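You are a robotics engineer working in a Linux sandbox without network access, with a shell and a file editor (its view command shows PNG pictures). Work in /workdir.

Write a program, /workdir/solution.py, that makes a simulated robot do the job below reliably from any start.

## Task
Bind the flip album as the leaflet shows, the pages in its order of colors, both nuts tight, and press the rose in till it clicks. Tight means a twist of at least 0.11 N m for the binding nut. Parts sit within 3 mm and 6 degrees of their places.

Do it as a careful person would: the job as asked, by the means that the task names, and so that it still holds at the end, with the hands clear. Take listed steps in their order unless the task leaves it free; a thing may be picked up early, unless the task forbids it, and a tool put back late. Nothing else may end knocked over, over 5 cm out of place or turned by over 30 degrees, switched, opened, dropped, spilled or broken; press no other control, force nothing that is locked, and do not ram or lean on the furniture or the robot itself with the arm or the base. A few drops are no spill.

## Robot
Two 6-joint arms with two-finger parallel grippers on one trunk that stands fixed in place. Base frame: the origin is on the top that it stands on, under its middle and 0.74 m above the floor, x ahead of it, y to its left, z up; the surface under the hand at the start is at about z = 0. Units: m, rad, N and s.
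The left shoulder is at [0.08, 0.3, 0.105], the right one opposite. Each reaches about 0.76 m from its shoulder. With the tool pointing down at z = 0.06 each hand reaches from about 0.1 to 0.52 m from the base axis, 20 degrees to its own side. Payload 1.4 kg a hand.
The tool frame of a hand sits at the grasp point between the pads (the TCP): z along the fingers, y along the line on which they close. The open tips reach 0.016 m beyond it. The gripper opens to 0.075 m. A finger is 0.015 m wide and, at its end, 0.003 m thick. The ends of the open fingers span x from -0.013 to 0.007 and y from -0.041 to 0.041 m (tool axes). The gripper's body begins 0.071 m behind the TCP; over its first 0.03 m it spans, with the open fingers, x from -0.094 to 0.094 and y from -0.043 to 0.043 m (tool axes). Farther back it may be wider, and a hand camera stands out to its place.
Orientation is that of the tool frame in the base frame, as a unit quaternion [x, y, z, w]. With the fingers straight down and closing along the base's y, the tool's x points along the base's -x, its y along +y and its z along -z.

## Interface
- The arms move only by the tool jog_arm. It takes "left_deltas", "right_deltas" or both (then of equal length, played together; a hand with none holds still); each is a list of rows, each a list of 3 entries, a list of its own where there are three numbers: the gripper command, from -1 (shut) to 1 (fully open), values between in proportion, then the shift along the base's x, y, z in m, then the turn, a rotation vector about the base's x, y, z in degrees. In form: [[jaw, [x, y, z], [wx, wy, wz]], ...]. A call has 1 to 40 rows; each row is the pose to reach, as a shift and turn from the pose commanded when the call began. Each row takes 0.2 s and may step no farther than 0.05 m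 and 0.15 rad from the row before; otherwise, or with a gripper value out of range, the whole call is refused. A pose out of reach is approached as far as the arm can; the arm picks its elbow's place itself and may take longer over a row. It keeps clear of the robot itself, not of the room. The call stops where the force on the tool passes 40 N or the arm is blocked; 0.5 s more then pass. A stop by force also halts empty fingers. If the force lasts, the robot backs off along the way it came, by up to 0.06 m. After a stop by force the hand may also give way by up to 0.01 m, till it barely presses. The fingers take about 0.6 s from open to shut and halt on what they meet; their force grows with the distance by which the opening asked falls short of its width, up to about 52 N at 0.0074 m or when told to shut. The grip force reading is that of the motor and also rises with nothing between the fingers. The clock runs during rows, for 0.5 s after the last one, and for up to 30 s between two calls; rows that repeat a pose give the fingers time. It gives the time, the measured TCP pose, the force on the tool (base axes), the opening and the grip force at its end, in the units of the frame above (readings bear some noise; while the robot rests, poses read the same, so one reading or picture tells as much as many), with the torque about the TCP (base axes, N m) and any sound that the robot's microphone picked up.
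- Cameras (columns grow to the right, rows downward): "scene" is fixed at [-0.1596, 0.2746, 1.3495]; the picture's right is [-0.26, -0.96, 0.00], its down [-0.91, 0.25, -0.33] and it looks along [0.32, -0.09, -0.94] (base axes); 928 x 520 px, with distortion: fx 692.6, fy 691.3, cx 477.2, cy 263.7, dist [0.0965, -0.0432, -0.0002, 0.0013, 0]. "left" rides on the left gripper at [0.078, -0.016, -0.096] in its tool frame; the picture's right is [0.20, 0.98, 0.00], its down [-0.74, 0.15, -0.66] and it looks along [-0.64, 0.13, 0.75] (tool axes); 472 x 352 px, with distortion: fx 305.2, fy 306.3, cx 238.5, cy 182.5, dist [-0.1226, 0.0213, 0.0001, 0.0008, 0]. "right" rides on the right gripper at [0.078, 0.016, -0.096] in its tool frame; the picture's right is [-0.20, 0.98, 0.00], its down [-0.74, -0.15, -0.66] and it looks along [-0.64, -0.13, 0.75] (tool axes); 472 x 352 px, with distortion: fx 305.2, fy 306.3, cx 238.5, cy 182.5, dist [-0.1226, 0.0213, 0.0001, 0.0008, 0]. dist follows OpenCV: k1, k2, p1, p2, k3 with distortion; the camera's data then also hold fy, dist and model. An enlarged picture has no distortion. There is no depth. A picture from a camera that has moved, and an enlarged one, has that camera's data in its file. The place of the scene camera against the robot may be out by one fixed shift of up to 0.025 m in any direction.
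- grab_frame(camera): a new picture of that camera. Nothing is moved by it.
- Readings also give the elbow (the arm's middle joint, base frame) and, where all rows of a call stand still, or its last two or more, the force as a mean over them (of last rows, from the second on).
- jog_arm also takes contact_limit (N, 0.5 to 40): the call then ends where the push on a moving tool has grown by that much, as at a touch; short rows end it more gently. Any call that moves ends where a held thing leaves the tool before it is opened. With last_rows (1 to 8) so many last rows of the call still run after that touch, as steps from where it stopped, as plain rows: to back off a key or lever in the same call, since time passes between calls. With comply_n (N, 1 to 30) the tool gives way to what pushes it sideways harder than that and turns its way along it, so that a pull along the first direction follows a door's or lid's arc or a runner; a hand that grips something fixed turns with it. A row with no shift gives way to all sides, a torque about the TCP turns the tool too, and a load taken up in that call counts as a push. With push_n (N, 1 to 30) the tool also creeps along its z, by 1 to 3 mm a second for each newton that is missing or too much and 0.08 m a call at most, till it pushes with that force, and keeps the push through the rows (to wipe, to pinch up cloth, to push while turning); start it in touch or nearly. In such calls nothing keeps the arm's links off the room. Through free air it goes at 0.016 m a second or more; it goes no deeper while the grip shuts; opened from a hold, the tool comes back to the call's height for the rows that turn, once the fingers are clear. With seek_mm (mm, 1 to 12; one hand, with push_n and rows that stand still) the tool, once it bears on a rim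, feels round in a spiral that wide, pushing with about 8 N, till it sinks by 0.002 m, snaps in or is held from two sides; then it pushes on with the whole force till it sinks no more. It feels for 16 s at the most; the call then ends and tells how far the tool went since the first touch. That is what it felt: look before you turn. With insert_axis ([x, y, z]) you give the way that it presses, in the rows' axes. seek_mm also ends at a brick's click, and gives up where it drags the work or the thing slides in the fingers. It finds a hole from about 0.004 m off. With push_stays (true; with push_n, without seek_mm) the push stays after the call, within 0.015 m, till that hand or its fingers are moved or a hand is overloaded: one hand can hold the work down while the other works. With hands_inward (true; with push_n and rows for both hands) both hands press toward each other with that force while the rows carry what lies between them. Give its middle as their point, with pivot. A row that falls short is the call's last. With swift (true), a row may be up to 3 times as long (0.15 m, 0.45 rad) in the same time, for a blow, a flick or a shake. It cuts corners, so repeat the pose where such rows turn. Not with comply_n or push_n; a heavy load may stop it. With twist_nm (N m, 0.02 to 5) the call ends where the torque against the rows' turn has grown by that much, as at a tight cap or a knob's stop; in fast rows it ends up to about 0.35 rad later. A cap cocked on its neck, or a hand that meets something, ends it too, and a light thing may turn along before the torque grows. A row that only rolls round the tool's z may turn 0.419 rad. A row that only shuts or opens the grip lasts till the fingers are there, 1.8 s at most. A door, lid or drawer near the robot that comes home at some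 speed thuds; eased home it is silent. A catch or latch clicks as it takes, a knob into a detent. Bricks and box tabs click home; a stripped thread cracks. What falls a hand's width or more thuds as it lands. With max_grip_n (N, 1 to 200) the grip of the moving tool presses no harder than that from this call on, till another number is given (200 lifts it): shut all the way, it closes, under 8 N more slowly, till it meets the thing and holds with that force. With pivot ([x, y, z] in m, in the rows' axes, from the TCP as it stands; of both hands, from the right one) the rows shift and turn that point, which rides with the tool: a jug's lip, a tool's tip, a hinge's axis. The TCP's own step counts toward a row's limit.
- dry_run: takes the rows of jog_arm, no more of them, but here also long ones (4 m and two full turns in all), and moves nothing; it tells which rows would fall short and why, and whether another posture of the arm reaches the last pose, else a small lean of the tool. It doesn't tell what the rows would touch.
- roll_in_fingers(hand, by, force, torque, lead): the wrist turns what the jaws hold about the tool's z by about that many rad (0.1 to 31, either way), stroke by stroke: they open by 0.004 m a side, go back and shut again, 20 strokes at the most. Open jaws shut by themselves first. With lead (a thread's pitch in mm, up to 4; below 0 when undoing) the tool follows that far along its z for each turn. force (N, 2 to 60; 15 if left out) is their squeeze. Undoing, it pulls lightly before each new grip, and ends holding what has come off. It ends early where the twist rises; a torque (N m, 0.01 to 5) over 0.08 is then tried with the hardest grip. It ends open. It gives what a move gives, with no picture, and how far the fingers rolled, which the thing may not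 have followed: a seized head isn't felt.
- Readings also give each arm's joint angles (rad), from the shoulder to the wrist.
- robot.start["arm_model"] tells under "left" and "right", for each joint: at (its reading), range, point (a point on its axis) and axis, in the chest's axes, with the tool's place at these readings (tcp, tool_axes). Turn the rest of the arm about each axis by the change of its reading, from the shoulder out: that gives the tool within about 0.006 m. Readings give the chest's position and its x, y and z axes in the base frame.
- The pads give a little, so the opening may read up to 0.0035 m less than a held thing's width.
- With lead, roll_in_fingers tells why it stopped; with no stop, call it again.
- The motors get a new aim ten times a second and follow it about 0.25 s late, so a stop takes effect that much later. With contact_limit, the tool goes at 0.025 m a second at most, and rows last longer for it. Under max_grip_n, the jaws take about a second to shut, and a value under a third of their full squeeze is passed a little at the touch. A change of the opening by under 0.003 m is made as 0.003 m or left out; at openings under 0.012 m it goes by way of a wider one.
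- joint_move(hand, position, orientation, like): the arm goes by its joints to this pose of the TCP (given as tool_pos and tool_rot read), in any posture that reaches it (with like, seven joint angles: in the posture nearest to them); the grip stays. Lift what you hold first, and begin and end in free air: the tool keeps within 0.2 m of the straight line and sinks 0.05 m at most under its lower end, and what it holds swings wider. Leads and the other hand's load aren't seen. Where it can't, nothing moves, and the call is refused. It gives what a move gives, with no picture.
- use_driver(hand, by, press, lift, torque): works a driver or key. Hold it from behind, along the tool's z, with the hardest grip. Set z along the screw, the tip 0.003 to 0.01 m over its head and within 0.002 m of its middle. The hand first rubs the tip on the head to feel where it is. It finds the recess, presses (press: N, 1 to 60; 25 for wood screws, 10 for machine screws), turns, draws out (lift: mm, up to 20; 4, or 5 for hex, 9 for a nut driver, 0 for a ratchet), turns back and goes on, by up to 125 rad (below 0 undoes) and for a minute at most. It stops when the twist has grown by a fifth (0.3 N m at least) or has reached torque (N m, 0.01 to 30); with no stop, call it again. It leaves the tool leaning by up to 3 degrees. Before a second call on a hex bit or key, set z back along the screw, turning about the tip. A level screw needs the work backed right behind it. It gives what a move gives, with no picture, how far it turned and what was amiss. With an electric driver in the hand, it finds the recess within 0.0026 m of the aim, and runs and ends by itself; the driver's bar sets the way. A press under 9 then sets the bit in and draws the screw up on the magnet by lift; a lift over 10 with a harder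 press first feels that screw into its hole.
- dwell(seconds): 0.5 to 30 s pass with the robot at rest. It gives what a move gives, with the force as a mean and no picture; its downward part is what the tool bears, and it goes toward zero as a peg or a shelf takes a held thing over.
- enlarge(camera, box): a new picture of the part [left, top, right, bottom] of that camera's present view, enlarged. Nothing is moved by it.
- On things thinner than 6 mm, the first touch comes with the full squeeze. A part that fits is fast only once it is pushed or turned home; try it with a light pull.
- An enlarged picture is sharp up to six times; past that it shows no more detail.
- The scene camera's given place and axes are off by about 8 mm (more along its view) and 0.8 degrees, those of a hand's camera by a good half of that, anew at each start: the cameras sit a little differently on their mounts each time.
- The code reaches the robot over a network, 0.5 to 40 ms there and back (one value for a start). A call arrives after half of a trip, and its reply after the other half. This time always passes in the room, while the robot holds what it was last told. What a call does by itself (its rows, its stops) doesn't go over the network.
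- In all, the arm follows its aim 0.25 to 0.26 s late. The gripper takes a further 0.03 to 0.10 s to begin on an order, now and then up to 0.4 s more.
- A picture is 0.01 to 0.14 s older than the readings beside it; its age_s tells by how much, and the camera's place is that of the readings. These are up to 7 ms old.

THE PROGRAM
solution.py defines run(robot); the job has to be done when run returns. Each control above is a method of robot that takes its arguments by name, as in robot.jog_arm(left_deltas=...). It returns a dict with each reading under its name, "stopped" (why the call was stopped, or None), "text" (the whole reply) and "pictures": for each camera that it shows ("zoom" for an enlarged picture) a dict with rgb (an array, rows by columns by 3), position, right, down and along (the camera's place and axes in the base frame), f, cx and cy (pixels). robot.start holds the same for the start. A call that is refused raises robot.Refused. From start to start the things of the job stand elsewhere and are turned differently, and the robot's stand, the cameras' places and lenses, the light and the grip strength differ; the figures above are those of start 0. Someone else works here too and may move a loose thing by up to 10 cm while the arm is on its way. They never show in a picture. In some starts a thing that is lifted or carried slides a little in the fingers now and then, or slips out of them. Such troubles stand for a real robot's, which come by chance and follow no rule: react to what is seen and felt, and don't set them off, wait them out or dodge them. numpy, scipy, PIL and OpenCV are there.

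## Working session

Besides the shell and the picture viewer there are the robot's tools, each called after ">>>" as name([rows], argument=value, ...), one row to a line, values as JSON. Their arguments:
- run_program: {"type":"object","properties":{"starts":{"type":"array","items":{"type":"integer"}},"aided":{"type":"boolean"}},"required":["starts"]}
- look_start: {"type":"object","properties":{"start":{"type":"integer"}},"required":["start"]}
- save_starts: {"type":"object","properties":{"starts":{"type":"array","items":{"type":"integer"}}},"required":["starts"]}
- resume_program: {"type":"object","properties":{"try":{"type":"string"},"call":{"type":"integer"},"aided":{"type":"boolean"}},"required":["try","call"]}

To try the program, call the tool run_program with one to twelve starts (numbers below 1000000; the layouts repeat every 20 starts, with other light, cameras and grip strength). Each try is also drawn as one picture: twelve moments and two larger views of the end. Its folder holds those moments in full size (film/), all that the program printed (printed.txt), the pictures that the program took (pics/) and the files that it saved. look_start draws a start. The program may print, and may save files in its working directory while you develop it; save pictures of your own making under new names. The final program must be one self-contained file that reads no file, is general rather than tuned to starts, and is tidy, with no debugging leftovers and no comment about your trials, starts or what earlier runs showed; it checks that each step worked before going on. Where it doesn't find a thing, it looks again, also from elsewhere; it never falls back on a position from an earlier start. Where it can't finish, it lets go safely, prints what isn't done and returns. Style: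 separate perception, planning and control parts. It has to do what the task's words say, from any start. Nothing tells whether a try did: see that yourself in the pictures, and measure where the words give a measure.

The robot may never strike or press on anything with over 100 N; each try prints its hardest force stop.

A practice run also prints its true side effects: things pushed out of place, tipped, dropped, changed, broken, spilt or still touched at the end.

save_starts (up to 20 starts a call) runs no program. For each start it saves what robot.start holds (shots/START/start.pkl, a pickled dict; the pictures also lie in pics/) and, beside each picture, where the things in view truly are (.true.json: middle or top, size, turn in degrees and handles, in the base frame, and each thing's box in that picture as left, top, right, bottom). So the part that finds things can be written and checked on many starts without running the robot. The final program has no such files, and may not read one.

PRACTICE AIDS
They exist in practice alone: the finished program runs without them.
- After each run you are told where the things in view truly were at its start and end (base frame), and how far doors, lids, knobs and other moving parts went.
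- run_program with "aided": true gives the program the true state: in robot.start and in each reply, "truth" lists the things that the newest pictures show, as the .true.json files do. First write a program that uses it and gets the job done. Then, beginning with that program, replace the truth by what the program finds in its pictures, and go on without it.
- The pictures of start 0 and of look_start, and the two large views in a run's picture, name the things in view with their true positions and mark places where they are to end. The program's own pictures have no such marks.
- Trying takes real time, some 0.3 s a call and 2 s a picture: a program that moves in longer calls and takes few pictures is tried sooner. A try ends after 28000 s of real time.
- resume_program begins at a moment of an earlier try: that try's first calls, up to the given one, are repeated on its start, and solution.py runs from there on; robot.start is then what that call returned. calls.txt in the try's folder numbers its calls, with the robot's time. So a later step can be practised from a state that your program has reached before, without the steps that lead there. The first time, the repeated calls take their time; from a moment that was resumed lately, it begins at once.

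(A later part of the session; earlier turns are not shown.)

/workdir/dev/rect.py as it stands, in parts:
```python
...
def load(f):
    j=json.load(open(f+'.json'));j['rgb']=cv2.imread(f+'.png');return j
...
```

```bash
cd /workdir && cat src/h_look.py src/i_handle.py src/j_stack.py src/y_job.py
```

```text
# ------------------------------------------------------------------------------------------------ looking

# Where each arm looks first, and where it looks for what is still missing: radius, bearing and roll in degrees.
SURVEY = {"left": [(0.40, -15, 0), (0.50, -42, 0), (0.40, -58, 0), (0.34, -55, -70), (0.25, -48, 0), (0.17, -45, 0),
                   (0.25, -10, 0), (0.30, 5, 70), (0.40, 25, 0), (0.18, 50, 0), (0.38, 55, 0)],
          "right": [(0.44, -2, 0), (0.42, 18, 0), (0.45, 42, 0), (0.36, 58, 50), (0.36, 48, -60), (0.24, 45, 0),
                    (0.20, 100, 0), (0.22, 5, 0)]}
OUTSKIRTS = {"left": [(0.11, 40, 0), (0.11, -30, 0), (0.20, -95, 0), (0.28, 30, -60), (0.22, 95, 0), (0.38, 85, 0),
                      (0.52, 55, 0), (0.52, 30, 0), (0.52, 5, 0)],
             "right": [(0.11, 0, 0), (0.11, 65, 0), (0.28, 75, 0), (0.33, 25, 60), (0.33, -8, 0), (0.54, 0, 0), (0.54, 18, 0)]}
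CLOSE_UP = 75 * MM


class Unfinished(Exception):
    """A step failed for good."""


class Lookout:
    """Finds things with the hands' cameras and keeps the world model and the calibration up to date."""

    def __init__(self, arms, world):
        self.arms, self.world = arms, world
        self.calibration = Calibration(arms)

    def park(self, arm):
        if not arm.parked:
            arm.jaw = FULL_OPENING
            arm.parked = arm.travel(arm.chain.rest, hand_points(FULL_OPENING), self.world.obstacles())

    def make_room_for(self, arm):
        for other in self.arms:
            if other is not arm:
                self.park(other)

    def look_at(self, arm, target, distance=0.27, roll=0.0):
        """A picture of a point, or None where the arm cannot see it."""
        obstacles = self.world.obstacles()
        for joints in itertools.islice(viewpoints(arm.chain, arm.mount, target, distance, roll, obstacles), 25):
            self.make_room_for(arm)
            arm.jaw = FULL_OPENING
            if arm.may_stand_at(joints) and arm.travel(joints, hand_points(FULL_OPENING), obstacles):
                return arm.look()
        return None

    def look_with_either(self, target, roll=0.0):
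        for arm in sorted(self.arms, key=lambda arm: arm.chain.radius(target) + 0.15 * arm.parked):
            view = self.look_at(arm, target, 0.25 + max(target[2] - 0.03, 0), roll)
            if view is not None:
                return arm, view
        return None, None

    def sweep(self, arm, targets):
        for radius, bearing, roll in targets[arm.side]:
            view = self.look_at(arm, arm.chain.around(radius, bearing * DEG, 0.01), roll=roll * DEG)
            if view is not None:
                yield view

    def views_for(self, hints):
        """Takes pictures of likely places, then of the first one's surroundings, then of the whole table."""
        targets = [(hint, 0) for hint in hints]
        if hints:
            targets += [(hints[0], 60), (hints[0], -60)] + [(hints[0] + np.r_[0.09 * out, 0], 0) for out in ring(6)]
        for target, roll in targets:
            arm, view = self.look_with_either(target, roll * DEG)
            if view is not None:
                yield arm, view
        for targets in (OUTSKIRTS, SURVEY):
            for arm in sorted(self.arms, key=lambda arm: arm.chain.radius(hints[0]) if hints else 0):
                for view in self.sweep(arm, targets):
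                    yield arm, view

    def sight(self, arm, thing, view):
        """Updates a thing's place from a picture; tells whether that shows it about where it was."""
        if isinstance(thing, Round):
            return self.sight_closely(arm, thing, view, thing.position)
        fit = thing.fit_near(view, thing.place)
        say("sight", thing.name, fit.share, fit.count, pose_vector(inverse(thing.place) @ fit.world), fit.world[2, 3] * 1e3, tilt_of(fit.world) / DEG)
        if not thing.is_clear(fit):
            return False
        thing.place = fit.world
        for level in (MAT_TOP, REST_TOP):
            if abs(thing.position[2] - level) < 2 * MM and tilt_of(thing.place) < 1.3 * DEG:
                mark = self.calibration.add(arm, fit, level)
                self.calibration.solve((4,))
                thing.place = mark.place
        return True

    def sight_closely(self, arm, thing, view, point):
        if not view.shows(view.project(point)):
            return False
        fit = fit_turned(arm.look_closely(view, point, CLOSE_UP), thing.model, point)
        say("close", thing.name, fit.share, fit.count, fit.agreement, fit.world[:3, 3], tilt_of(fit.world) / DEG, lowest(fit.world, thing.model.points) * 1e3)
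        if not thing.is_clear(fit) or self.world.is_taken(thing, fit.world[:3, 3]):
            return False
        thing.place = thing.resting(fit, (0, MAT_TOP, REST_TOP + 4 * MM))
        return True

    def candidates(self, thing, views):
        """Likely places of a round part in these pictures, the likeliest first."""
        fixtures, points = Obstacles([box for box in self.world.fixed if box[2][2] > 0.1]), []
        for score, point in sorted((entry for view in views for entry in turned_candidates(view, thing.model)), key=lambda entry: -entry[0]):
            if (score > 1.0 and fixtures.clearance(point[None]) > 5 * MM and not self.world.is_taken(thing, point)
                    and all(length((point - other)[:2]) > 20 * MM for other in points)):
                points.append(point)
        return points

    def spot(self, arm, thing, view):
        """Looks for a thing anywhere in a picture."""
        if isinstance(thing, Round):
            return any(self.sight_closely(arm, thing, view, point) for point in self.candidates(thing, [view])[:2])
        places = [fit.world for fit in thing.find(view) if not self.world.is_taken(thing, fit.world[:3, 3])]
        if places:
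            thing.place = min(places, key=lambda place: length(place[:3, 3] - thing.position))
            say("spotted", thing.name, thing.position, turn_vector(thing.place[:3, :3]) / DEG)
        return bool(places)

    def locate(self, thing, hints=None):
        hints = [np.array([*thing.position[:2], 0.015])] if hints is None else hints
        if not any(self.spot(arm, thing, view) for arm, view in self.views_for(hints)):
            raise Unfinished(f"cannot find the {thing.name}")

    def calibrate(self):
        """Looks over the table with both arms and calibrates them by the boards; gives the pictures and the boards."""
        views = {}
        for arm in self.arms:
            views[arm] = list(self.sweep(arm, SURVEY))
            arm.mount = inverse(locate_mount(views[arm], arm.given_mount).seen)
            for view in views[arm]:
                arm.update(view)
                for fit in find_boards(view, PAGE_ORDER + ("front",), slack=3):
                    if fit.extent > 0.55:
                        self.calibration.add(arm, fit, REST_TOP, reach=0.1)
        self.calibration.solve((300, 100, 30, 10, 5))
        self.calibration.clear()
        fits = [(arm, fit) for arm in views for view in views[arm] for fit in find_boards(view, BOARDS)]
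        for arm, fit in fits:
            if fit.model.name != "back":
                self.calibration.add(arm, fit, REST_TOP, reach=15 * MM)
        self.calibration.solve((10, 4, 4))
        return [view for arm in views for view in views[arm]], [fit for _, fit in fits]

    def survey(self):
        """Finds all parts of the album."""
        views, fits = self.calibrate()
        for name in ["back"] + LAYERS:
            thing = Album(np.eye(4)) if name == "back" else Flat(BOARDS[name], np.eye(4))
            own = [fit for fit in fits if fit.model.name == name and not self.world.is_taken(thing, fit.world[:3, 3])]
            if own:
                thing.place = min(own, key=lambda fit: fit.spread).world
            else:
                self.locate(thing, [twin.position for twin in self.world.named(name)])
            self.world.things.append(thing)
            if abs(thing.position[2] - REST_TOP) < 4 * MM:
                self.world.fixed += rest_boxes(thing.model, levelled(thing.place, REST_TOP))
        self.world.fixed.append(leaflet_box(sorted(self.world.named("spacer"), key=lambda thing: thing.position[1])[2].place))
        for part in (NUT, NUT, ROSE):
            thing = Round(part, np.eye(4))
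            self.locate(thing, self.candidates(thing, views)[:3])
            self.world.things.append(thing)


# ----------------------------------------------------------------------------------------------- handling

HELD_PRIOR = pose_information(4 * MM, 0.7 * MM, 3 * MM, 2 * DEG, 8 * DEG, 1.5 * DEG)
JUST_GRIPPED_PRIOR = pose_information(3 * MM, 0.7 * MM, 0.6 * MM, 2 * DEG, 4 * DEG, 1.5 * DEG)
CARRY_HEIGHT = 55 * MM


class Setback(Exception):
    """A part has slipped, or what it was meant for is not as expected."""


class Handler:
    """Picks things up, carries them and puts them down."""

    def __init__(self, lookout, keep_off):
        self.lookout, self.world, self.keep_off = lookout, lookout.world, keep_off
        self.left = lookout.arms[0]

    def reaches(self, arm, hand, opening, *left_out, **limits):
        joints = can_work_at(arm.chain, hand, opening, self.world.obstacles(*left_out), **limits)
        return joints is not None and arm.may_stand_at(joints)

    def choose_grip(self, arm, thing, suits, view=None, skip=0):
        """The cheapest grip that the arm can take and that suits what comes next, or None."""
        if arm.chain.radius(thing.position) > 0.66:
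            return None
        grips, lift = (board_grips(thing), 15 * MM) if isinstance(thing, Flat) else (turned_grips(thing, arm.chain, view), 30 * MM)
        good = (grip for grip in sorted(grips, key=lambda grip: grip.cost)
                if self.reaches(arm, thing.place @ grip.hand, grip.opening, thing, lift=lift, room=grip.room) and suits(grip))
        first = list(itertools.islice(good, skip + 1))
        return first[-1] if first else None

    def approach(self, arm, thing, grip):
        """Goes above a thing and looks at it; gives the picture if it lies as thought, else finds it anew."""
        hand, before = thing.place @ grip.hand, thing.place
        above = arm.chain.nearest(backed_off(hand, 70 * MM if isinstance(thing, Album) else 45 * MM), arm.chain.solve(hand), lever=0.02)[0]
        self.lookout.make_room_for(arm)
        arm.jaw = max(grip.opening, 50 * MM) if isinstance(thing, Round) else grip.opening
        if not arm.travel(above, hand_points(arm.jaw), self.world.obstacles()):
            return None
        view = arm.look()
        if not (self.lookout.sight(arm, thing, view) or self.lookout.spot(arm, thing, view)):
            self.lookout.locate(thing)
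            return None
        turned = length(before[:3, 2] - thing.place[:3, 2]) / 3 if isinstance(thing, Round) else gap_between(before, thing.place) * 12
        return view if length(before[:3, 3] - thing.position) < 8 * MM and turned < 0.1 else None

    def pick(self, arm, thing, suits):
        """Takes a thing with a grip that suits what comes next and lifts it a little; None where there is none."""
        for attempt in range(7):
            grip = self.choose_grip(arm, thing, suits, skip=attempt // 2)
            if grip is None:
                return None
            view = self.approach(arm, thing, grip)
            grip = view and self.choose_grip(arm, thing, suits, view, skip=attempt // 2)
            if not grip:
                continue
            hand, arm.jaw = thing.place @ grip.hand, grip.opening
            if length(turn_vector(hand[:3, :3] @ arm.hand[:3, :3].T)) > 12 * DEG and not self.approach(arm, thing, grip):
                continue
            if self.grasp(arm, thing, grip, shifted(hand, thing.position - (hand @ inverse(grip.hand))[:3, 3])):
                return grip
            self.let_go(arm, grip.opening)
        raise Unfinished(f"could not pick up the {thing.name}")

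    def grasp(self, arm, thing, grip, hand):
        arm.jaw = grip.opening
        if not arm.settle(raised(hand, 20 * MM if isinstance(thing, Round) else 12 * MM), 1.5 * MM, stages=1):
            return False
        arm.lower(arm.hand[2, 3] - hand[2, 3], overtravel=1.5 * MM)
        arm.set_jaw(0, grip.force)
        say("grip", thing.name, grip.cost, arm.opening, arm.reply[arm.side + "_grip_force"], pose_vector(inverse(hand) @ arm.hand))
        self.lookout.calibration.disturb()
        arm.held = inverse(arm.hand) @ thing.place
        arm.held[1, 3] = inverse(grip.hand)[1, 3]
        if isinstance(thing, Round):
            axis = unit(arm.held[:3, 2] * (1, 0, 1))
            arm.held[:3, :3] = np.c_[np.cross(EY, axis), EY, axis]
        prior = JUST_GRIPPED_PRIOR if isinstance(thing, Round) else HELD_PRIOR
        if not (arm.holds(thing.model.width) and self.measure_held(arm, thing, arm.look(), prior)):
            return False
        arm.slide(raised(hand, 15 * MM), step=5 * MM)
        return True

    def let_go(self, arm, opening, rise=25 * MM):
        arm.set_jaw(opening)
        arm.held = None
        arm.slide(raised(arm.hand, rise / 2), step=6 * MM, lever=0.03)
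        arm.slide(backed_off(arm.hand, rise / 2), lever=0.03)

    def carry(self, arm, thing, place, height=CARRY_HEIGHT):
        joints = arm.chain.solve(place @ inverse(arm.held))
        points = np.vstack([hand_points(thing.model.width), apply(arm.held, thing.model.points)])
        if not (arm.holds(thing.model.width) and joints is not None and arm.travel(joints, points, self.world.obstacles(thing), height)):
            raise Setback

    def measure_held(self, arm, thing, view, prior=HELD_PRIOR):
        """Updates how a thing sits in the fingers; tells whether the picture shows it there."""
        if isinstance(thing, Round):
            view = arm.look_closely(view, (arm.hand @ arm.held)[:3, 3], CLOSE_UP)
        fits = []
        for reaches in ((5, 3, 2), (16, 12, 8, 5, 3, 2)):
            fits.append(thing.fit(view, inverse(arm.mount) @ arm.held, reaches, information=prior))
            say("held", fits[-1].share, fits[-1].count, pose_vector(inverse(arm.held) @ arm.mount @ fits[-1].seen))
            if fits[-1].share > 0.7:
                break
        fit = max(fits, key=lambda fit: fit.share)
        if fit.share < 0.5 or fit.count < 18:
            return False
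        arm.held = arm.mount @ fit.seen
        return True

    def check_held(self, arm, thing):
        view = arm.look()
        if not (arm.holds(thing.model.width) and self.measure_held(arm, thing, view)):
            raise Setback
        return view

    def put(self, arm, thing, place, grip):
        """Sets a held thing down. Where the floor is higher than thought, the arm's give takes that up."""
        self.carry(arm, thing, raised(place, 20 * MM), height=45 * MM)
        self.measure_held(arm, thing, arm.look())
        arm.ease_to(raised(place, 10 * MM) @ inverse(arm.held), stages=1)
        floor = lowest(place, thing.model.points)
        arm.lower(min(lowest(arm.hand @ arm.held, thing.model.points) - floor,
                      lowest(arm.hand, hand_points(grip.opening)) - min(floor, MAT_TOP) + 1 * MM), overtravel=1 * MM)
        thing.place = place
        self.let_go(arm, grip.opening)

    def attempt(self, arm, thing, suits, deliver):
        """Picks a thing up and delivers it; tells whether there was a grip for that.

        After a setback the thing goes back where it came from, or is looked for if it has left the hand.
        """
        grip = self.pick(arm, thing, suits)
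        if grip is None:
            return False
        origin = thing.place
        for step in (lambda: deliver(grip), lambda: self.put(arm, thing, origin, grip)):
            try:
                step()
                return True
            except Setback:
                say("SETBACK", thing.name, arm.opening, (arm.hand @ arm.held)[:3, 3])
                arm.set_jaw(0)
                if not arm.holds(thing.model.width):
                    break
                arm.slide(raised(arm.hand, max(CARRY_HEIGHT + 15 * MM - lowest(arm.hand @ arm.held, thing.model.points), 0)), 5 * MM)
        thing.place, thing.lost = arm.hand @ arm.held, True
        self.let_go(arm, grip.opening, 10 * MM)
        return True

    def free_spot(self, arm, thing):
        """A place on the table that this arm and the left one reach and that is seen to be bare."""
        spots = spots_for(thing, arm.chain, self.left.chain, self.world.obstacles(thing), self.keep_off)
        low, high = thing.model.bounds[:, :2] + np.array([[-12], [12]]) * MM
        footprint = np.array([(x, y, 3 * MM) for x in np.arange(low[0], high[0], 5 * MM) for y in np.arange(low[1], high[1], 5 * MM)])
        for _ in range(5):
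            view = self.lookout.look_at(arm, spots[0][:3, 3]) if spots else None
            for spot in spots if view else []:
                if view.is_bare(apply(spot, footprint)):
                    return spot
            spots = [spot for spot in spots if length(spot[:3, 3] - spots[0][:3, 3]) > 50 * MM]
        raise Unfinished(f"no room to set the {thing.name} down")

    def rearrange(self, thing):
        """Moves a thing to where the left arm gets at it well, and turns it as far upright as one move can."""
        options = [(self.choose_grip(arm, thing, lambda grip: True), arm) for arm in self.lookout.arms]
        for _, arm in sorted((option for option in options if option[0]), key=lambda option: option[0].cost):
            spot = self.free_spot(arm, thing)

            def way(grip):
                return next((place for place in ways_to_set_down(thing, grip, spot)
                             if self.reaches(arm, place @ grip.hand, grip.opening, thing, lift=25 * MM, room=5 * MM)), None)

            def deliver(grip):
                place = way(grip)
                say("rearrange", thing.name, arm.side, place[:3, 3], grip.pitch / DEG, tilt_of(place) / DEG)
                self.put(arm, thing, place, grip)
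                thing.lost = True

            if self.attempt(arm, thing, lambda grip: way(grip) is not None, deliver):
                return
        raise Unfinished(f"no way to take hold of the {thing.name}")

    def bring(self, thing, suits, deliver, is_done):
        """Has the left arm deliver a thing, as often as it takes till it is seen to be in its place."""
        for _ in range(10):
            if thing.lost:
                self.lookout.locate(thing)
                thing.lost = False
            if not self.attempt(self.left, thing, suits, deliver):
                self.rearrange(thing)
            elif is_done():
                return
        raise Unfinished(f"the {thing.name} does not get to its place")


# ----------------------------------------------------------------------------------------------- the job

POSTS_PRIOR = pose_information(1.5 * MM, 1.5 * MM, 0.4 * MM, 0.1 * DEG, 0.1 * DEG, 0.4 * DEG)


class Stacker:
    """Sets the back cover up on the mat and threads the boards onto its posts."""

    def __init__(self, lookout):
        self.lookout, self.world, self.arm = lookout, lookout.world, lookout.arms[0]
        self.album = self.world.named("back")[0]
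        self.site = album_site(self.world, self.arm.chain)
        self.handler = Handler(lookout, self.site[:3, 3])

    def clear_the_way(self):
        """Takes small parts off the boards and off the album's site."""
        boards = Obstacles(Album(self.site).boxes() + [box for thing in self.world.things if isinstance(thing, Flat) for box in thing.boxes()])
        for thing in self.world.things:
            for _ in range(3):
                if isinstance(thing, Round) and boards.clearance(thing.position[None]) < 22 * MM:
                    self.handler.rearrange(thing)
                    self.lookout.locate(thing)
                    thing.lost = False

    def view_album(self):
        """A picture from just above the album, along its spine."""
        arm, album = self.arm, self.album
        hand = levelled(album.place) @ pose(hand_rotation(0), (-28 * MM, 0, album.height + 32 * MM))
        joints = arm.chain.solve(hand)
        self.lookout.make_room_for(arm)
        if arm.hand[2, 3] < hand[2, 3] - 2 * MM:
            arm.slide(raised(arm.hand, hand[2, 3] - arm.hand[2, 3]), lever=0.03)
        arm.jaw = FULL_OPENING
        if joints is not None and arm.travel(joints, hand_points(FULL_OPENING), self.world.obstacles(album), height=0.07):
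            return arm.look()
        return self.lookout.look_at(arm, album.position) or arm.look()

    def find_album(self):
        for _ in range(4):
            view = self.view_album()
            if self.lookout.sight(self.arm, self.album, view):
                return view
            if not self.lookout.spot(self.arm, self.album, view):
                self.lookout.locate(self.album)
        raise Unfinished("cannot make out how the album lies")

    def is_at_site(self):
        offset = pose_vector(inverse(self.site) @ self.album.place)
        return (length(offset[:2]) < 30 * MM and abs(offset[2]) < 2.5 * MM
                and length(offset[3:5]) < 2 * DEG and abs(offset[5]) < 20 * DEG)

    def set_up(self):
        """Brings the album to its site unless it lies there."""
        def suits(grip):
            return self.handler.reaches(self.arm, self.site @ grip.hand, grip.opening, self.album)

        def is_done():
            self.find_album()
            return self.is_at_site()

        if not self.is_at_site():
            self.handler.bring(self.album, suits, lambda grip: self.handler.put(self.arm, self.album, self.site, grip), is_done)

    def seat_for(self, thing, grip):
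        """How a board held with a grip is to lie in the album's frame, or None where the arm cannot do that."""
        album, seat = self.album, self.album.seat(thing.model, 0)
        for way in [seat, seat @ flat_pose(0, 0, 0, np.pi)] if thing.name == "spacer" else [seat]:
            hand = raised(album.place @ way, album.top) @ grip.hand
            if self.handler.reaches(self.arm, hand, grip.opening, album, thing, lift=POST_TOP + 14 * MM - album.top):
                return way
        return None

    def check_posts(self, thing, view):
        """Corrects the album's place from what shows of it beside a held thing."""
        hidden = view.hidden.copy()
        view.hide(apply(inverse(self.arm.mount) @ self.arm.held, thing.model.points), 4, hidden)
        fit = self.album.fit(view, inverse(view.camera) @ self.album.place, (5, 3, 2), hidden, information=POSTS_PRIOR)
        say("posts", fit.share, fit.count, pose_vector(inverse(self.album.place) @ fit.world))
        if fit.count < 9 or fit.share < 0.45:
            raise Setback
        self.album.place = fit.world

    def thread(self, thing, grip):
        """Brings a held board onto the posts and lets it go just above its place."""
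        arm, album, board, seat = self.arm, self.album, thing.model, self.seat_for(thing, grip)

        def over(z, y=0.0):
            return album.place @ shifted(seat, (0, y, z))

        def hole_heights():
            return apply(inverse(over(POST_TOP)) @ arm.hand @ arm.held, board.holes())[:, 2]

        def offs():
            return (apply(inverse(over(POST_TOP)) @ arm.hand @ arm.held, board.holes()) - board.holes()).ravel() * 1e3

        self.handler.carry(arm, thing, over(POST_TOP + 12 * MM, -45 * MM), SAFE_HEIGHT)
        for _ in range(5):
            self.check_posts(thing, self.handler.check_held(arm, thing))
            arm.settle(over(POST_TOP + 4 * MM) @ inverse(arm.held), 0.7 * MM, stages=1)
            say("   hover", offs())
            arm.lower(hole_heights().max() + 7 * MM, overtravel=0)
            self.handler.check_held(arm, thing)
            say("   in", offs())
            if hole_heights().max() < -3.8 * MM:
                break
            say("MISSED", thing.name)
            arm.slide(raised(arm.hand, 20 * MM), step=5 * MM)
            arm.slide(over(POST_TOP + 12 * MM, -45 * MM) @ inverse(arm.held))
        else:
            raise Setback
        floor = album.position[2] + album.top + (4.5 if board.name == "spacer" else 0.5) * MM
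        arm.lower(lowest(arm.hand, hand_points(board.width)) - floor, overtravel=0, step=4 * MM)
        say("   down", offs() + np.tile([0, 0, POST_TOP - album.top], 2) * 1e3)
        arm.set_jaw(board.width + 10 * MM)
        thing.place, arm.held = over(album.top), None

    def press_down(self, height):
        """Presses on the spine with the shut fingers, between the posts."""
        arm = self.arm
        hand = self.album.place @ tips_at(hand_rotation(0), -8 * MM, HOLE_Y, height)
        arm.set_jaw(0)
        arm.settle(raised(hand, POST_TOP + 8 * MM - height), 1.5 * MM, stages=1)
        arm.lower(arm.hand[2, 3] - hand[2, 3], overtravel=3 * MM, step=4 * MM)

    def is_stacked(self, thing):
        """Looks at the album; tells whether the board lies flat on it with the posts through its holes."""
        arm, album = self.arm, self.album
        if length((thing.position - album.position)[:2]) > 70 * MM:
            self.find_album()
            self.set_up()
            return False
        for _ in range(3):
            view, stacked = self.view_album(), album.with_layer(thing.model)
            if self.lookout.sight(arm, stacked, view) or self.lookout.spot(arm, stacked, view):
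                album.place = stacked.place
            seat = album.place @ stacked.layers[-1][1]
            fit = thing.fit_near(view, seat)
            offsets = apply(inverse(seat) @ fit.world, thing.model.holes()) - thing.model.holes()
            say("layer", thing.name, fit.share, fit.count, offsets.ravel() * 1e3, tilt_of(fit.world) / DEG)
            if fit.share < 0.6 or np.abs(offsets[:, :2]).max() > 3 * MM:
                break
            if np.abs(offsets[:, 2]).max() < 2.5 * MM:
                return True
            say("PRESS", thing.name)
            self.press_down(stacked.top)
        thing.lost = True
        return False

    def stack(self, thing):
        self.set_up()
        self.handler.bring(thing, lambda grip: self.seat_for(thing, grip) is not None,
                           lambda grip: self.thread(thing, grip), lambda: self.is_stacked(thing))
        self.album.layers = self.album.with_layer(thing.model).layers
        self.world.things.remove(thing)

    def stack_all(self):
        for name in LAYERS[len(self.album.layers) - 1:]:
            checkpoint(name)
            self.stack(max(self.world.named(name), key=lambda thing: thing.position[1]))
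        checkpoint("stacked")


class Job:
    def __init__(self, robot):
        self.arms = [Arm(robot, "left"), Arm(robot, "right")]
        self.lookout = Lookout(self.arms, World())

    def bind(self):
        self.lookout.survey()
        self.stacker = Stacker(self.lookout)
        checkpoint("surveyed")
        self.stacker.clear_the_way()
        self.stacker.stack_all()
```

```bash
cd /workdir && cat dev/build.sh dev/hooks.py dev/m1.py dev/n1.py dev/n2.py dev/n3.py dev/n4.py dev/show.py dev/load.py
```

```text
#!/bin/bash
cd /workdir; if [ -z "$1" ]; then cat src/[a-z]_*.py > solution.py; else cat src/[a-y]_*.py dev/hooks.py $1 > solution.py; fi; python3 -m py_compile solution.py && wc -l solution.py
import pickle, traceback, time, os
LOG=open('log.txt','w');PICS=[0]
def fmt(x):
    if isinstance(x,np.ndarray):
        if x.shape==(6,) and getattr(fmt,'pose',True) and np.abs(x[:3]).max()<.05: return '(%.1f %.1f %.1f | %.1f %.1f %.1f)'%(*x[:3]*1e3,*x[3:]/DEG)
        return '['+' '.join('%.4g'%round(v,4 if np.abs(x).max()<.7 else 1) for v in x.ravel())+']'
    if isinstance(x,(float,np.floating)): return '%.4g'%x
    return str(x)
def say(*a):
    LOG.write('c%d '%CALLS[0]+' '.join(fmt(x) for x in a)+'\n');LOG.flush()
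JOB=[None];CALLS=[0];KEEP=[False];RECORD=[];JOGS=[]
class Spy:
    def __init__(s,robot): s._r=robot;s.start=robot.start;s.Refused=robot.Refused;s.truth={}
    def __getattr__(s,name):
        f=getattr(s._r,name)
        def g(**k):
            r=f(**k);CALLS[0]+=1
            if name=='dry_run':
                if 'every row is in reach' not in r['text']: say('   dry',r['text'][:330].replace('\n',' '))
                return r
            if name not in('grab_frame','enlarge'): JOGS.append((CALLS[0],name,k,{a:b for a,b in r.items() if a not in('pictures','truth','text')}))
            extra={a:b for a,b in r.items() if a not in s.start and a not in('taken','truth') and 'times;' not in a and 'allow' not in a and 'mean' not in a}
            if r['stopped'] or extra: say('!!',name,r['stopped'],str(extra)[:400])
            if 'truth' in r and r.get('pictures'): s.truth=r['truth']
            return r
        return g
_look=Arm.adopt
def look(self,v):
    v=_look(self,v);v.call=CALLS[0];RECORD.append(dict(call=CALLS[0],jpg=cv2.imencode('.png',v.rgb)[1] if KEEP[0] else None,lens=(v.focal,v.centre,v.dist),side=self.side,joints=v.joints,opening=v.opening,camera=v.camera,mount=self.mount,errors=self.chain.errors,held=self.held,fits=[],truth=self.robot.truth));v.record=RECORD[-1];return v
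Arm.adopt=look
_fit=Thing.fit
def fit(self,view,*a,**k):
    f=_fit(self,view,*a,**k);m=f.matches
    view.record['fits'].append(dict(name=type(self).__name__+':'+self.model.name,px=view.pixels(apply(f.seen,m.points)),good=f.good,expected=m.expected,seen=f.seen,start=a[0],share=f.share,hidden=None));return f
Thing.fit=fit
_ft=fit_turned
def fit_turned(view,part,point):
    f=_ft(view,part,point);m=f.matches
    view.record['fits'].append(dict(name=part.name,px=view.pixels(apply(f.seen,m.points)),good=f.good,expected=m.expected,seen=f.seen,start=point,share=f.share,hidden=None));return f
def guarded(robot,body):
    job=JOB[0]=Job(Spy(robot))
    try: body(job)
    except Exception:
        t=traceback.format_exc();say(t);print(t[-300:])
    pickle.dump(RECORD,open('record.pkl','wb'));pickle.dump(({a:b for a,b in robot.start.items() if a not in('pictures','truth')},JOGS),open('jogs.pkl','wb'))
    return job
import sys,types,io,base64,zlib
_m=types.ModuleType('sol');sys.modules['sol']=_m
for _k,_v in list(globals().items()):
    if isinstance(_v,type) and _v.__module__ in('<run_path>','__main__','builtins') and _k[0].isupper():
        try: _v.__module__='sol';setattr(_m,_k,_v)
        except TypeError: pass
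def _models():
    d=dict(BOARDS);d.update({k:globals()[k] for k in('NUT','ROSE') if k in globals()});return d
class _P(pickle.Pickler):
    def persistent_id(s,o):
        if isinstance(o,Spy): return 'robot'
        if isinstance(o,weakref.WeakSet): return 'weak'
        if isinstance(o,(View,Fit)): return 'none'
        for k,v in _models().items():
            if o is v: return k
class _U(pickle.Unpickler):
    def persistent_load(s,k): return {'robot':s.spy,'weak':weakref.WeakSet(),'none':None,**_models()}[k]
def checkpoint(tag=''):
    with open('state_%d.pkl'%CALLS[0],'wb') as f: _P(f).dump(JOB[0])
    say('== checkpoint',tag)
def resumed(robot,path,body):
    spy=Spy(robot);u=_U(open(path,'rb'));u.spy=spy;job=JOB[0]=u.load();CALLS[0]=int(path.split('_')[-1][:-4])
    try: body(job)
    except Exception:
        t=traceback.format_exc();say(t);print(t[-200:])
    pickle.dump(RECORD,open('record.pkl','wb'));pickle.dump(({a:b for a,b in robot.start.items() if a not in('pictures','truth')},JOGS),open('jogs.pkl','wb'))
    return job
def run(robot):
    guarded(robot,lambda job:job.bind())
def body(job):
    for a in job.arms:
        for c in (a.chain,a.chain.plain): c.high=c.high-c.SAG_RESERVE
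    st=job.stacker;h=st.handler;arm=st.arm;album=st.album
    nut=max(job.lookout.world.named('nut'),key=lambda t:t.position[1])
    def suits(grip): return grip.pitch<4*DEG
    def deliver(grip):
        st.grip=grip;st.nut=nut
        checkpoint('nut held')
        raise Unfinished('stop')
    h.bring(nut,suits,deliver,lambda:True)
def run(robot): resumed(robot,'/workdir/runs/024_start12/state_718.pkl',body)
def truth(r,names=('binding nut','back cover')):
    return [(t['name'][:4],t['centre'],t['yaw'],t['tilt'],t['foot_top_z'][0]) for t in r.truth if t['name'] in names and t['centre'][1]>0]
def rolled(arm,hand,point,angle,drop=0,step=0.13):
    n=int(abs(angle)/step)+1;path=[arm.goal]
    for i in range(1,n+1):
        R=turn(-EZ*angle*i/n)
        path.append(arm.chain.nearest(pose(R@hand[:3,:3],point+R@(hand[:3,3]-point)-EZ*drop*i/n),path[-1],spare=0.015)[0])
    return path[1:]
def body(job):
    st=job.stacker;h=st.handler;arm=st.arm;album=st.album;nut=st.nut;rb=arm.robot
    hole=album.model.holes()[0]
    def over(z,roll=1.8):
        p=apply(album.place,hole+EZ*(z-NUT.foot))
        rot=hand_rotation(arm.chain.bearing(p)+roll)@arm.held[:3,:3]
        return flat_pose(*p,yaw_of(rot))
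    h.carry(arm,nut,over(POST_TOP+20*MM),SAFE_HEIGHT)
    v=h.check_held(arm,nut);st.check_posts(nut,v);say(truth(rb),arm.joints)
    say([t for t in rb.truth if t['name']=='binding nut'])
    arm.settle(over(POST_TOP+3*MM)@inverse(arm.held),0.6*MM,stages=1)
    off=lambda:(apply(inverse(album.place)@arm.hand@arm.held,EZ*NUT.foot)-hole-EZ*POST_TOP)*1e3
    say('hover',off(),arm.force)
    arm.lower(off()[2]*MM+7*MM,overtravel=1*MM,step=2*MM)
    say('in',off(),arm.force);arm.look();say(truth(rb))
    checkpoint('on post')
    tq=lambda:arm.reply['left_wrist_torque']
    for i in range(9):
        arm.rebase();p=(arm.hand@arm.held)[:3,3]
        ang=arm.joints[5]+1.9
        ok=arm.follow(rolled(arm,arm.hand,p,ang,ang/6.28*MM),free=False,twist_nm=0.15)
        say('rolled',ok,ang,off(),arm.force,tq(),arm.joints[5]);arm.look();say('    ',truth(rb))
        if not ok: break
        p=(arm.hand@arm.held)[:3,3];H=arm.hand
        arm.set_jaw(0.038)
        arm.follow(rolled(arm,H,p,arm.joints[5]-1.9))
        say('   back',((arm.hand@arm.held)[:3,3]-p)*1e3,tq())
        arm.set_jaw(0,14);arm.look();say('    ',truth(rb),arm.opening)
    checkpoint('end')
def run(robot): resumed(robot,'/workdir/runs/026_start12/state_768.pkl',body)
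def truth(r,names=('binding nut','back cover')):
    return [(t['name'][:4],t['centre'],t['yaw'],t['tilt'],t['foot_top_z'][0]) for t in r.truth if t['name'] in names and t['centre'][1]>0]
def rolled(arm,hand,point,angle,drop=0,step=0.13):
    n=int(abs(angle)/step)+1;path=[arm.goal]
    for i in range(0,n+1):
        R=turn(-EZ*angle*i/n)
        path.append(arm.chain.nearest(pose(R@hand[:3,:3],point+R@(hand[:3,3]-point)-EZ*drop*i/n),path[-1],spare=0.015)[0])
    return path[1:]
def body(job):
    st=job.stacker;h=st.handler;arm=st.arm;album=st.album;nut=st.nut;rb=arm.robot
    hole=album.model.holes()[0];album.fittings.append((NUT,pose(None,hole+EZ*(45*MM-NUT.foot))))
    tq=lambda:arm.reply['left_wrist_torque']
    def start():
        p=apply(album.place,hole+EZ*(45*MM-NUT.foot))
        return p,pose(hand_rotation(arm.chain.bearing(p)+2.05),p+EZ*(TIP-5*MM))
    arm.set_jaw(.038)
    for i in range(11):
        p,H=start()
        arm.slide(raised(arm.hand,H[2,3]-arm.hand[2,3]+18*MM),step=5*MM)
        ang=arm.joints[5]-1.8
        arm.follow(rolled(arm,raised(arm.hand,H[2,3]-arm.hand[2,3]+18*MM),p,ang*1.1))
        v=arm.look();f=album.fit(v,inverse(v.camera)@album.place,(10,7,5,3,2),information=pose_information(3*MM,3*MM,1*MM,.2*DEG,.2*DEG,5*DEG))
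        say('album',f.share,f.count,pose_vector(inverse(album.place)@f.world),truth(rb));album.place=f.world
        if f.share<.6: break
        p,H=start()
        arm.settle(raised(H,11*MM),1.5*MM,stages=1,run_up=5*MM);arm.lower(arm.hand[2,3]-H[2,3],overtravel=1.5*MM);say('  off',pose_vector(inverse(H)@arm.hand))
        checkpoint('stroke %d'%i)
        arm.set_jaw(0,25);arm.rebase();H=arm.hand
        p=apply(H,apply(inverse(H),p)*(1,0,1))
        ok=arm.follow(rolled(arm,raised(H,-8*MM),p,4.1),free=False,twist_nm=0.15)
        say('rolled',ok,apply(arm.hand@inverse(H),p)-p,arm.force,tq(),arm.joints[5]);arm.look();say('    ',truth(rb))
        if not ok: break
        arm.set_jaw(0.038)
    checkpoint('end')
def run(robot): resumed(robot,'/workdir/runs/028_start12/state_781.pkl',body)
def truth(r,names=('binding nut','back cover')):
    T={t['name'][:4]:t for t in r.truth if t['name'] in names and t['centre'][1]>0}
    try: return 'album %s %d t%d nut %s %d rel %d'%(T['back']['centre'][:2],T['back']['yaw'],T['back']['tilt'],T['bind']['centre'],T['bind']['yaw'],(T['bind']['yaw']-T['back']['yaw'])%360)
    except KeyError: return str(T)
def rolled(arm,hand,point,angle,first=0,step=0.13):
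    n=int(abs(angle-first)/step)+1;path=[arm.goal]
    for a in np.linspace(first,angle,n+1):
        R=turn(-EZ*a)
        path.append(arm.chain.nearest(pose(R@hand[:3,:3],point+R@(hand[:3,3]-point)),path[-1],spare=0.015)[0])
    return path[1:]
def body(job):
    st=job.stacker;h=st.handler;arm=st.arm;album=st.album;nut=st.nut;rb=arm.robot
    hole=album.model.holes()[0]
    p=apply(album.place,hole+EZ*(45*MM-NUT.foot))
    arm.set_jaw(0,200);arm.rebase();H=arm.hand;p=apply(H,apply(inverse(H),p)*(1,0,1))
    def report(tag):
        r=arm.reply;w=np.r_[r['left_wrist_force'],r['left_wrist_torque']]
        arm.look();say(tag,'%.1f'%(wrap(yaw_of(H)-yaw_of(arm.hand))/DEG),(apply(arm.hand@inverse(H),p)-p)*1e3,w[:3],w[3:],arm.opening,r['left_grip_force'],truth(rb))
    arm.follow(rolled(arm,H,p,0)*8,free=False,push_n=22);report('push')
    arm.follow(rolled(arm,H,p,1.0),free=False,push_n=22);report('1.0')
    for i in range(1,13):
        P=rolled(arm,H,p,1+i*.2,.8+i*.2)[1:]
        if not arm.follow(P+P[-1:]*3,free=False,push_n=22): break
        report('%.0f'%((1+i*.2)/DEG))
def run(robot): resumed(robot,'/workdir/runs/030_start12/state_894.pkl',body)
import sys,pickle,glob,cv2,os,numpy as np
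sys.path.insert(0,'/workdir/dev')
from mont import mont
run=sys.argv[1];L=pickle.load(open(run+'/record.pkl','rb'));R={r['call']:r for r in L};ims=[];W=int(sys.argv[2])
files=sorted([f for f in glob.glob(run+'/pics/*_left.png')+glob.glob(run+'/pics/*_right.png')+glob.glob(run+'/pics/*_zoom.png')],key=lambda f:int(os.path.basename(f).split('_')[0]))[-len(L):]
F_={r['call']:f for r,f in zip(L,files)}
for c in map(int,sys.argv[3:]):
    k=max(x for x in R if x<=c);r=R[k];f=F_[k]
    im=cv2.resize((255*(cv2.imread(f)/255.)**.8).astype(np.uint8),None,fx=2,fy=2,interpolation=cv2.INTER_CUBIC)
    for F in r['fits']:
        for p,g,e in zip(F['px'],F['good'],F['expected']):
            if e: cv2.circle(im,tuple(((p+.5)*2-.5).round().astype(int)),2 if W<700 else 1,(0,255,0) if g else (0,0,255),-1)
    cv2.putText(im,str(k),(4,30),0,1,(0,255,255),2);ims.append(im)
mont(ims,'/workdir/v/a.png',min(len(ims),max(1,1420//W)),W)
import glob, pickle, sys, os, json, time
sys.path.insert(0,'/workdir/dev')
from mont import mont
_src=''.join(open(f).read() for f in sorted(glob.glob('/workdir/src/[a-y]_*.py')))
open('/tmp/_src.py','w').write(_src)
exec(compile(_src,'/tmp/_src.py','exec'))
np.set_printoptions(suppress=True,linewidth=200,precision=2)
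cv2.setNumThreads(1)
def draw(view,fits,z=2,gamma=1.0):
    im=cv2.resize((255*(view.rgb[...,::-1]/255.)**gamma).astype(np.uint8),None,fx=z,fy=z,interpolation=cv2.INTER_CUBIC)
    for c in cv2.findContours(view.hidden,cv2.RETR_LIST,cv2.CHAIN_APPROX_SIMPLE)[0]: cv2.polylines(im,[c*z],True,(255,128,0),1)
    for f in fits:
        m=f.matches;P=view.pixels(apply(f.seen,m.points))
        for p,t,w,g,e in zip(P,m.targets,m.weights,f.good,m.expected):
            if e: cv2.circle(im,tuple((((t if g else p)+.5)*z-.5).round().astype(int)),1,(0,255,0) if g else (0,0,255),-1)
    return im
def truth_of(k):
    out=[]
    for f in sorted(glob.glob('/workdir/shots/%d/pics/*.true.json'%(k%20))):
        d=json.load(open(f));d=d if isinstance(d,list) else d['things']
        for t in d:
            if not any(t['name']==u['name'] and t['centre']==u['centre'] for u in out): out.append(t)
    return out
class Replay:
    def __init__(s,D): s.start=D['start'];s.pic=None
    def grab_frame(s,camera): return {'pictures':{camera:s.pic}}
def replay(run):
    D=pickle.load(open(run+'/out.pkl','rb'));rb=Replay(D);arms={s:Arm(rb,s) for s in('left','right')};views=[]
    for o in D['out']:
        a=arms[o['side']];a.note(o['last']);rb.pic=o['pic'];v=a.look();v.tag=o['tag'];v.arm=a;views.append(v)
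    return D,arms,views
def calibrated(run):
    from cal1 import layout
    D,arms,views=replay(run);C=pickle.load(open(run+'/cal.pkl','rb'))
    for s,a in arms.items():
        a.mount=C[s][0];a.chain.adopt(C[s][1])
        for v in views:
            if v.arm is a: a.update(v)
    if 'G' not in C:
        lay=dict(layout(D['truth']));F=[f for v in views[:10] for f in find_boards(v,['yellow','purple','green','front','blue'])]
        A=np.array([complex(*lay[f.model.name][:2,3]) for f in F]);B=np.array([complex(*f.world[:2,3]) for f in F]);z=((B-B.mean())*np.conj(A-A.mean())).sum();z/=abs(z);t=B.mean()-z*A.mean()
        C['G']=flat_pose(t.real,t.imag,0,np.angle(z));C['boards']=[(n,C['G']@W) for n,W in layout(D['truth'])];pickle.dump(C,open(run+'/cal.pkl','wb'))
    D['G']=C['G'];D['boards']=C['boards']
    return D,arms,views
def recorded(run,call):
    L=pickle.load(open(run+'/record.pkl','rb'))
    files=sorted(glob.glob(run+'/pics/*_left.png')+glob.glob(run+'/pics/*_right.png')+glob.glob(run+'/pics/*_zoom.png'),key=lambda f:int(os.path.basename(f).split('_')[0]))[-len(L):]
    r,f=[(r,f) for r,f in zip(L,files) if r['call']<=call][-1]
    pic=json.load(open(f[:-3]+'json'));pic['rgb']=cv2.imread(f)[...,::-1]
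    v=View(pic,r['camera']);v.joints,v.opening=r['joints'],r['opening'];v.hide_fingers(r['mount']);v.rec=r
    return v
def kept(run):
    out=[]
    for r in pickle.load(open(run+'/record.pkl','rb')):
        if r.get('jpg') is None: continue
        f,c,d=r['lens'];C=r['camera']
        v=View(dict(rgb=cv2.imdecode(r['jpg'],1),f=f[0],fy=f[1],cx=c[0],cy=c[1],dist=d,right=C[:3,0],down=C[:3,1],along=C[:3,2],position=C[:3,3]),C)
        v.joints,v.opening=r['joints'],r['opening'];v.hide_fingers(r['mount']);v.rec=r;out.append(v)
    return out
```

View /workdir/start0/pics/000_scene.png

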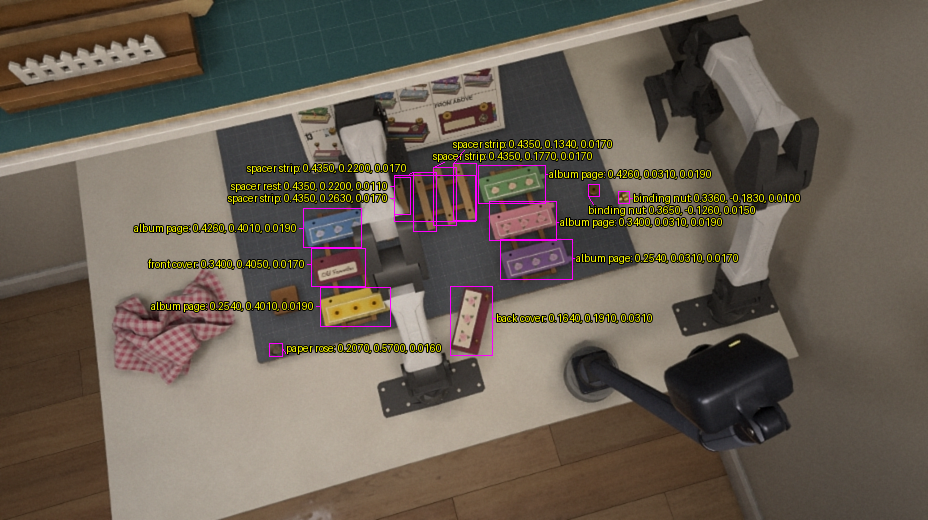

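```bash
cd /workdir && ls runs shots | head -80; ls runs/033_start12; cat runs/033_start12/log.txt | cut -c1-220; cat runs/033_start12/printed.txt | tail -20; python3 - <<'E'
import json,glob
d=json.load(open(glob.glob('shots/12/pics/*scene.true.json')[0]))
d=d if isinstance(d,list) else d['things']
for t in d: print(t)
E
```

```text
runs:
002_start1
003_start18
004_start1
005_start1
006_start1
006_start12
006_start16
007_start16
008_start12
009_start0
009_start11
009_start13
009_start14
009_start18
009_start2
009_start4
009_start5
009_start6
009_start9
010_start12
011_start12
012_start12
013_start12
014_start12
015_start12
016_start12
017_start3
018_start3
019_start3
019_start7
020_start20
020_start24
020_start26
020_start29
020_start34
020_start38
021_start40
021_start44
021_start46
021_start49
021_start54
021_start58
022_start58
023_start12
023_start3
024_start12
024_start3
025_start12
026_start12
027_start12
028_start12
029_start12
030_start12
031_start12
032_start12
033_start12

shots:
0
1
10
11
12
13
14
15
16
17
18
19
2
3
4
5
6
7
8
9
calls.txt
film
film.png
jogs.pkl
log.txt
pics
printed.txt
record.pkl
solution.py
c897 push -0.0 [0.3 -1.8 -2.7] [-2.4 4.9 22.3] [0.28 0.63 -0.02] 0.0207 58.7 album [0.276, 0.165] -125 t0 nut [0.319, 0.19, 0.058] 95 rel 220
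c899 1.0 56.0 [1 -2.4 -3.5] [-3.5 5.8 21.7] [0.35 0.37 0.22] 0.0211 59 album [0.276, 0.164] -126 t0 nut [0.319, 0.189, 0.058] 39 rel 165
c901 69 68.2 [1.2 -2.9 -5.6] [-0.4 3 23.1] [0.51 0.44 0.08] 0.0207 58.9 album [0.276, 0.164] -126 t0 nut [0.319, 0.189, 0.058] 37 rel 163
c903 80 79.0 [1.5 -3.2 -6.2] [-0.9 1.8 23.3] [0.53 0.36 0.13] 0.0207 59.1 album [0.276, 0.164] -126 t0 nut [0.319, 0.188, 0.058] 29 rel 155
c905 92 90.2 [1.6 -3.5 -6.3] [-1.5 2.1 22.8] [0.49 0.25 0.17] 0.0203 59.3 album [0.276, 0.164] -126 t0 nut [0.319, 0.188, 0.058] 18 rel 144
c907 103 101.6 [1.9 -3.6 -6.8] [-2.1 0.3 23.5] [0.43 0.13 0.2] 0.0203 58.7 album [0.276, 0.164] -127 t0 nut [0.319, 0.188, 0.057] 9 rel 136
c909 115 112.8 [2.1 -3.9 -7.2] [-1.2 1.1 23.5] [0.36 0.17 0.28] 0.0203 58.8 album [0.276, 0.164] -127 t0 nut [0.319, 0.188, 0.057] -1 rel 126
c911 126 124.2 [1.9 -3.8 -7.6] [0.2 -0.1 23.4] [0.28 0.05 0.29] 0.0207 59.4 album [0.276, 0.165] -128 t0 nut [0.319, 0.188, 0.057] -10 rel 118
c913 138 135.6 [2.1 -3.8 -8.7] [-0.2 -0.8 24.3] [0.14 -0.01 0.28] 0.0207 59.1 album [0.276, 0.165] -128 t0 nut [0.319, 0.188, 0.057] -13 rel 115
c915 149 147.6 [2.7 -4.1 -8.7] [-0.9 -1.1 23.9] [0.02 0.11 0.19] 0.0207 59.1 album [0.276, 0.165] -129 t0 nut [0.32, 0.188, 0.057] -15 rel 114
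c917 160 158.2 [3.1 -4.9 -8.7] [-0.5 -1 23.3] [-0.12 0.05 0.31] 0.0203 59.2 album [0.276, 0.166] -129 t0 nut [0.32, 0.188, 0.057] -18 rel 111
c919 172 169.1 [3.5 -4.6 -9] [-1.1 -1.6 23.9] [-0.09 0.17 0.39] 0.0203 58.9 album [0.276, 0.166] -130 t0 nut [0.32, 0.188, 0.057] -27 rel 103
c921 183 -179.0 [3 -3 -9.5] [-2.3 -0.7 23.7] [-0.04 0.36 0.36] 0.0207 58.8 album [0.274, 0.173] -136 t0 nut [0.32, 0.19, 0.057] -37 rel 99
c923 195 -167.3 [3.4 0.3 -9.8] [-2.4 -1.5 23.4] [-0.03 0.13 0.31] 0.0207 59.1 album [0.272, 0.181] -143 t0 nut [0.32, 0.192, 0.057] -45 rel 98
{'name': 'back cover', 'centre': [0.278, 0.164, 0.033], 'size': [0.13, 0.056, 0.053], 'yaw': -72.0, 'tilt': 0, 'foot_top_z': [0.006, 0.059], 'box': [421, 214, 500, 290]}
{'name': 'spacer strip', 'centre': [0.443, 0.248, 0.017], 'size': [0.13, 0.016, 0.004], 'yaw': -1.0, 'tilt': 0, 'foot_top_z': [0.015, 0.019], 'box': [486, 165, 555, 198]}
{'name': 'album page', 'centre': [0.342, -0.025, 0.019], 'size': [0.138, 0.056, 0.007], 'yaw': -91.0, 'tilt': 0, 'foot_top_z': [0.015, 0.022], 'box': [520, 285, 597, 368]}
{'name': 'spacer strip', 'centre': [0.442, 0.205, 0.017], 'size': [0.13, 0.016, 0.004], 'yaw': -1.0, 'tilt': 0, 'foot_top_z': [0.015, 0.019], 'box': [498, 181, 568, 216]}
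{'name': 'album page', 'centre': [0.264, 0.347, 0.019], 'size': [0.138, 0.056, 0.007], 'yaw': -91.0, 'tilt': 0, 'foot_top_z': [0.015, 0.022], 'box': [374, 150, 432, 211]}
{'name': 'spacer strip', 'centre': [0.441, 0.162, 0.017], 'size': [0.13, 0.016, 0.004], 'yaw': -1.0, 'tilt': 0, 'foot_top_z': [0.015, 0.019], 'box': [510, 198, 582, 234]}
{'name': 'album page', 'centre': [0.428, -0.027, 0.019], 'size': [0.138, 0.056, 0.007], 'yaw': -91.0, 'tilt': 0, 'foot_top_z': [0.015, 0.022], 'box': [567, 264, 645, 344]}
{'name': 'spacer strip', 'centre': [0.44, 0.119, 0.017], 'size': [0.13, 0.016, 0.004], 'yaw': -1.0, 'tilt': 0, 'foot_top_z': [0.015, 0.019], 'box': [524, 215, 596, 252]}
{'name': 'album page', 'centre': [0.436, 0.343, 0.019], 'size': [0.138, 0.056, 0.007], 'yaw': -91.0, 'tilt': 0, 'foot_top_z': [0.015, 0.022], 'box': [460, 120, 520, 176]}
{'name': 'spacer strip', 'centre': [0.439, 0.076, 0.017], 'size': [0.13, 0.016, 0.004], 'yaw': -1.0, 'tilt': 0, 'foot_top_z': [0.015, 0.019], 'box': [537, 233, 611, 273]}
{'name': 'album page', 'centre': [0.256, -0.023, 0.017], 'size': [0.138, 0.056, 0.003], 'yaw': -91.0, 'tilt': 0, 'foot_top_z': [0.015, 0.018], 'box': [469, 308, 545, 400]}
{'name': 'front cover', 'centre': [0.35, 0.349, 0.017], 'size': [0.13, 0.056, 0.004], 'yaw': -91.0, 'tilt': 0, 'foot_top_z': [0.015, 0.019], 'box': [418, 134, 477, 193]}
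{'name': 'binding nut', 'centre': [0.313, -0.169, 0.015], 'size': [0.022, 0.022, 0.018], 'yaw': -33.0, 'tilt': 0, 'foot_top_z': [0.006, 0.024], 'box': [590, 410, 609, 429]}
{'name': 'binding nut', 'centre': [0.207, -0.183, 0.015], 'size': [0.022, 0.022, 0.018], 'yaw': -75.0, 'tilt': 0, 'foot_top_z': [0.006, 0.024], 'box': [530, 457, 548, 477]}
{'name': 'paper rose', 'centre': [0.336, 0.432, 0.016], 'size': [0.022, 0.022, 0.019], 'yaw': -133.0, 'tilt': 0, 'foot_top_z': [0.006, 0.025], 'box': [414, 129, 427, 142]}
{'name': 'page rest', 'centre': [0.35, 0.349, 0.011], 'size': [0.07, 0.25, 0.009], 'yaw': -91.0, 'tilt': 0, 'foot_top_z': [0.006, 0.015], 'box': [375, 130, 518, 205]}
```

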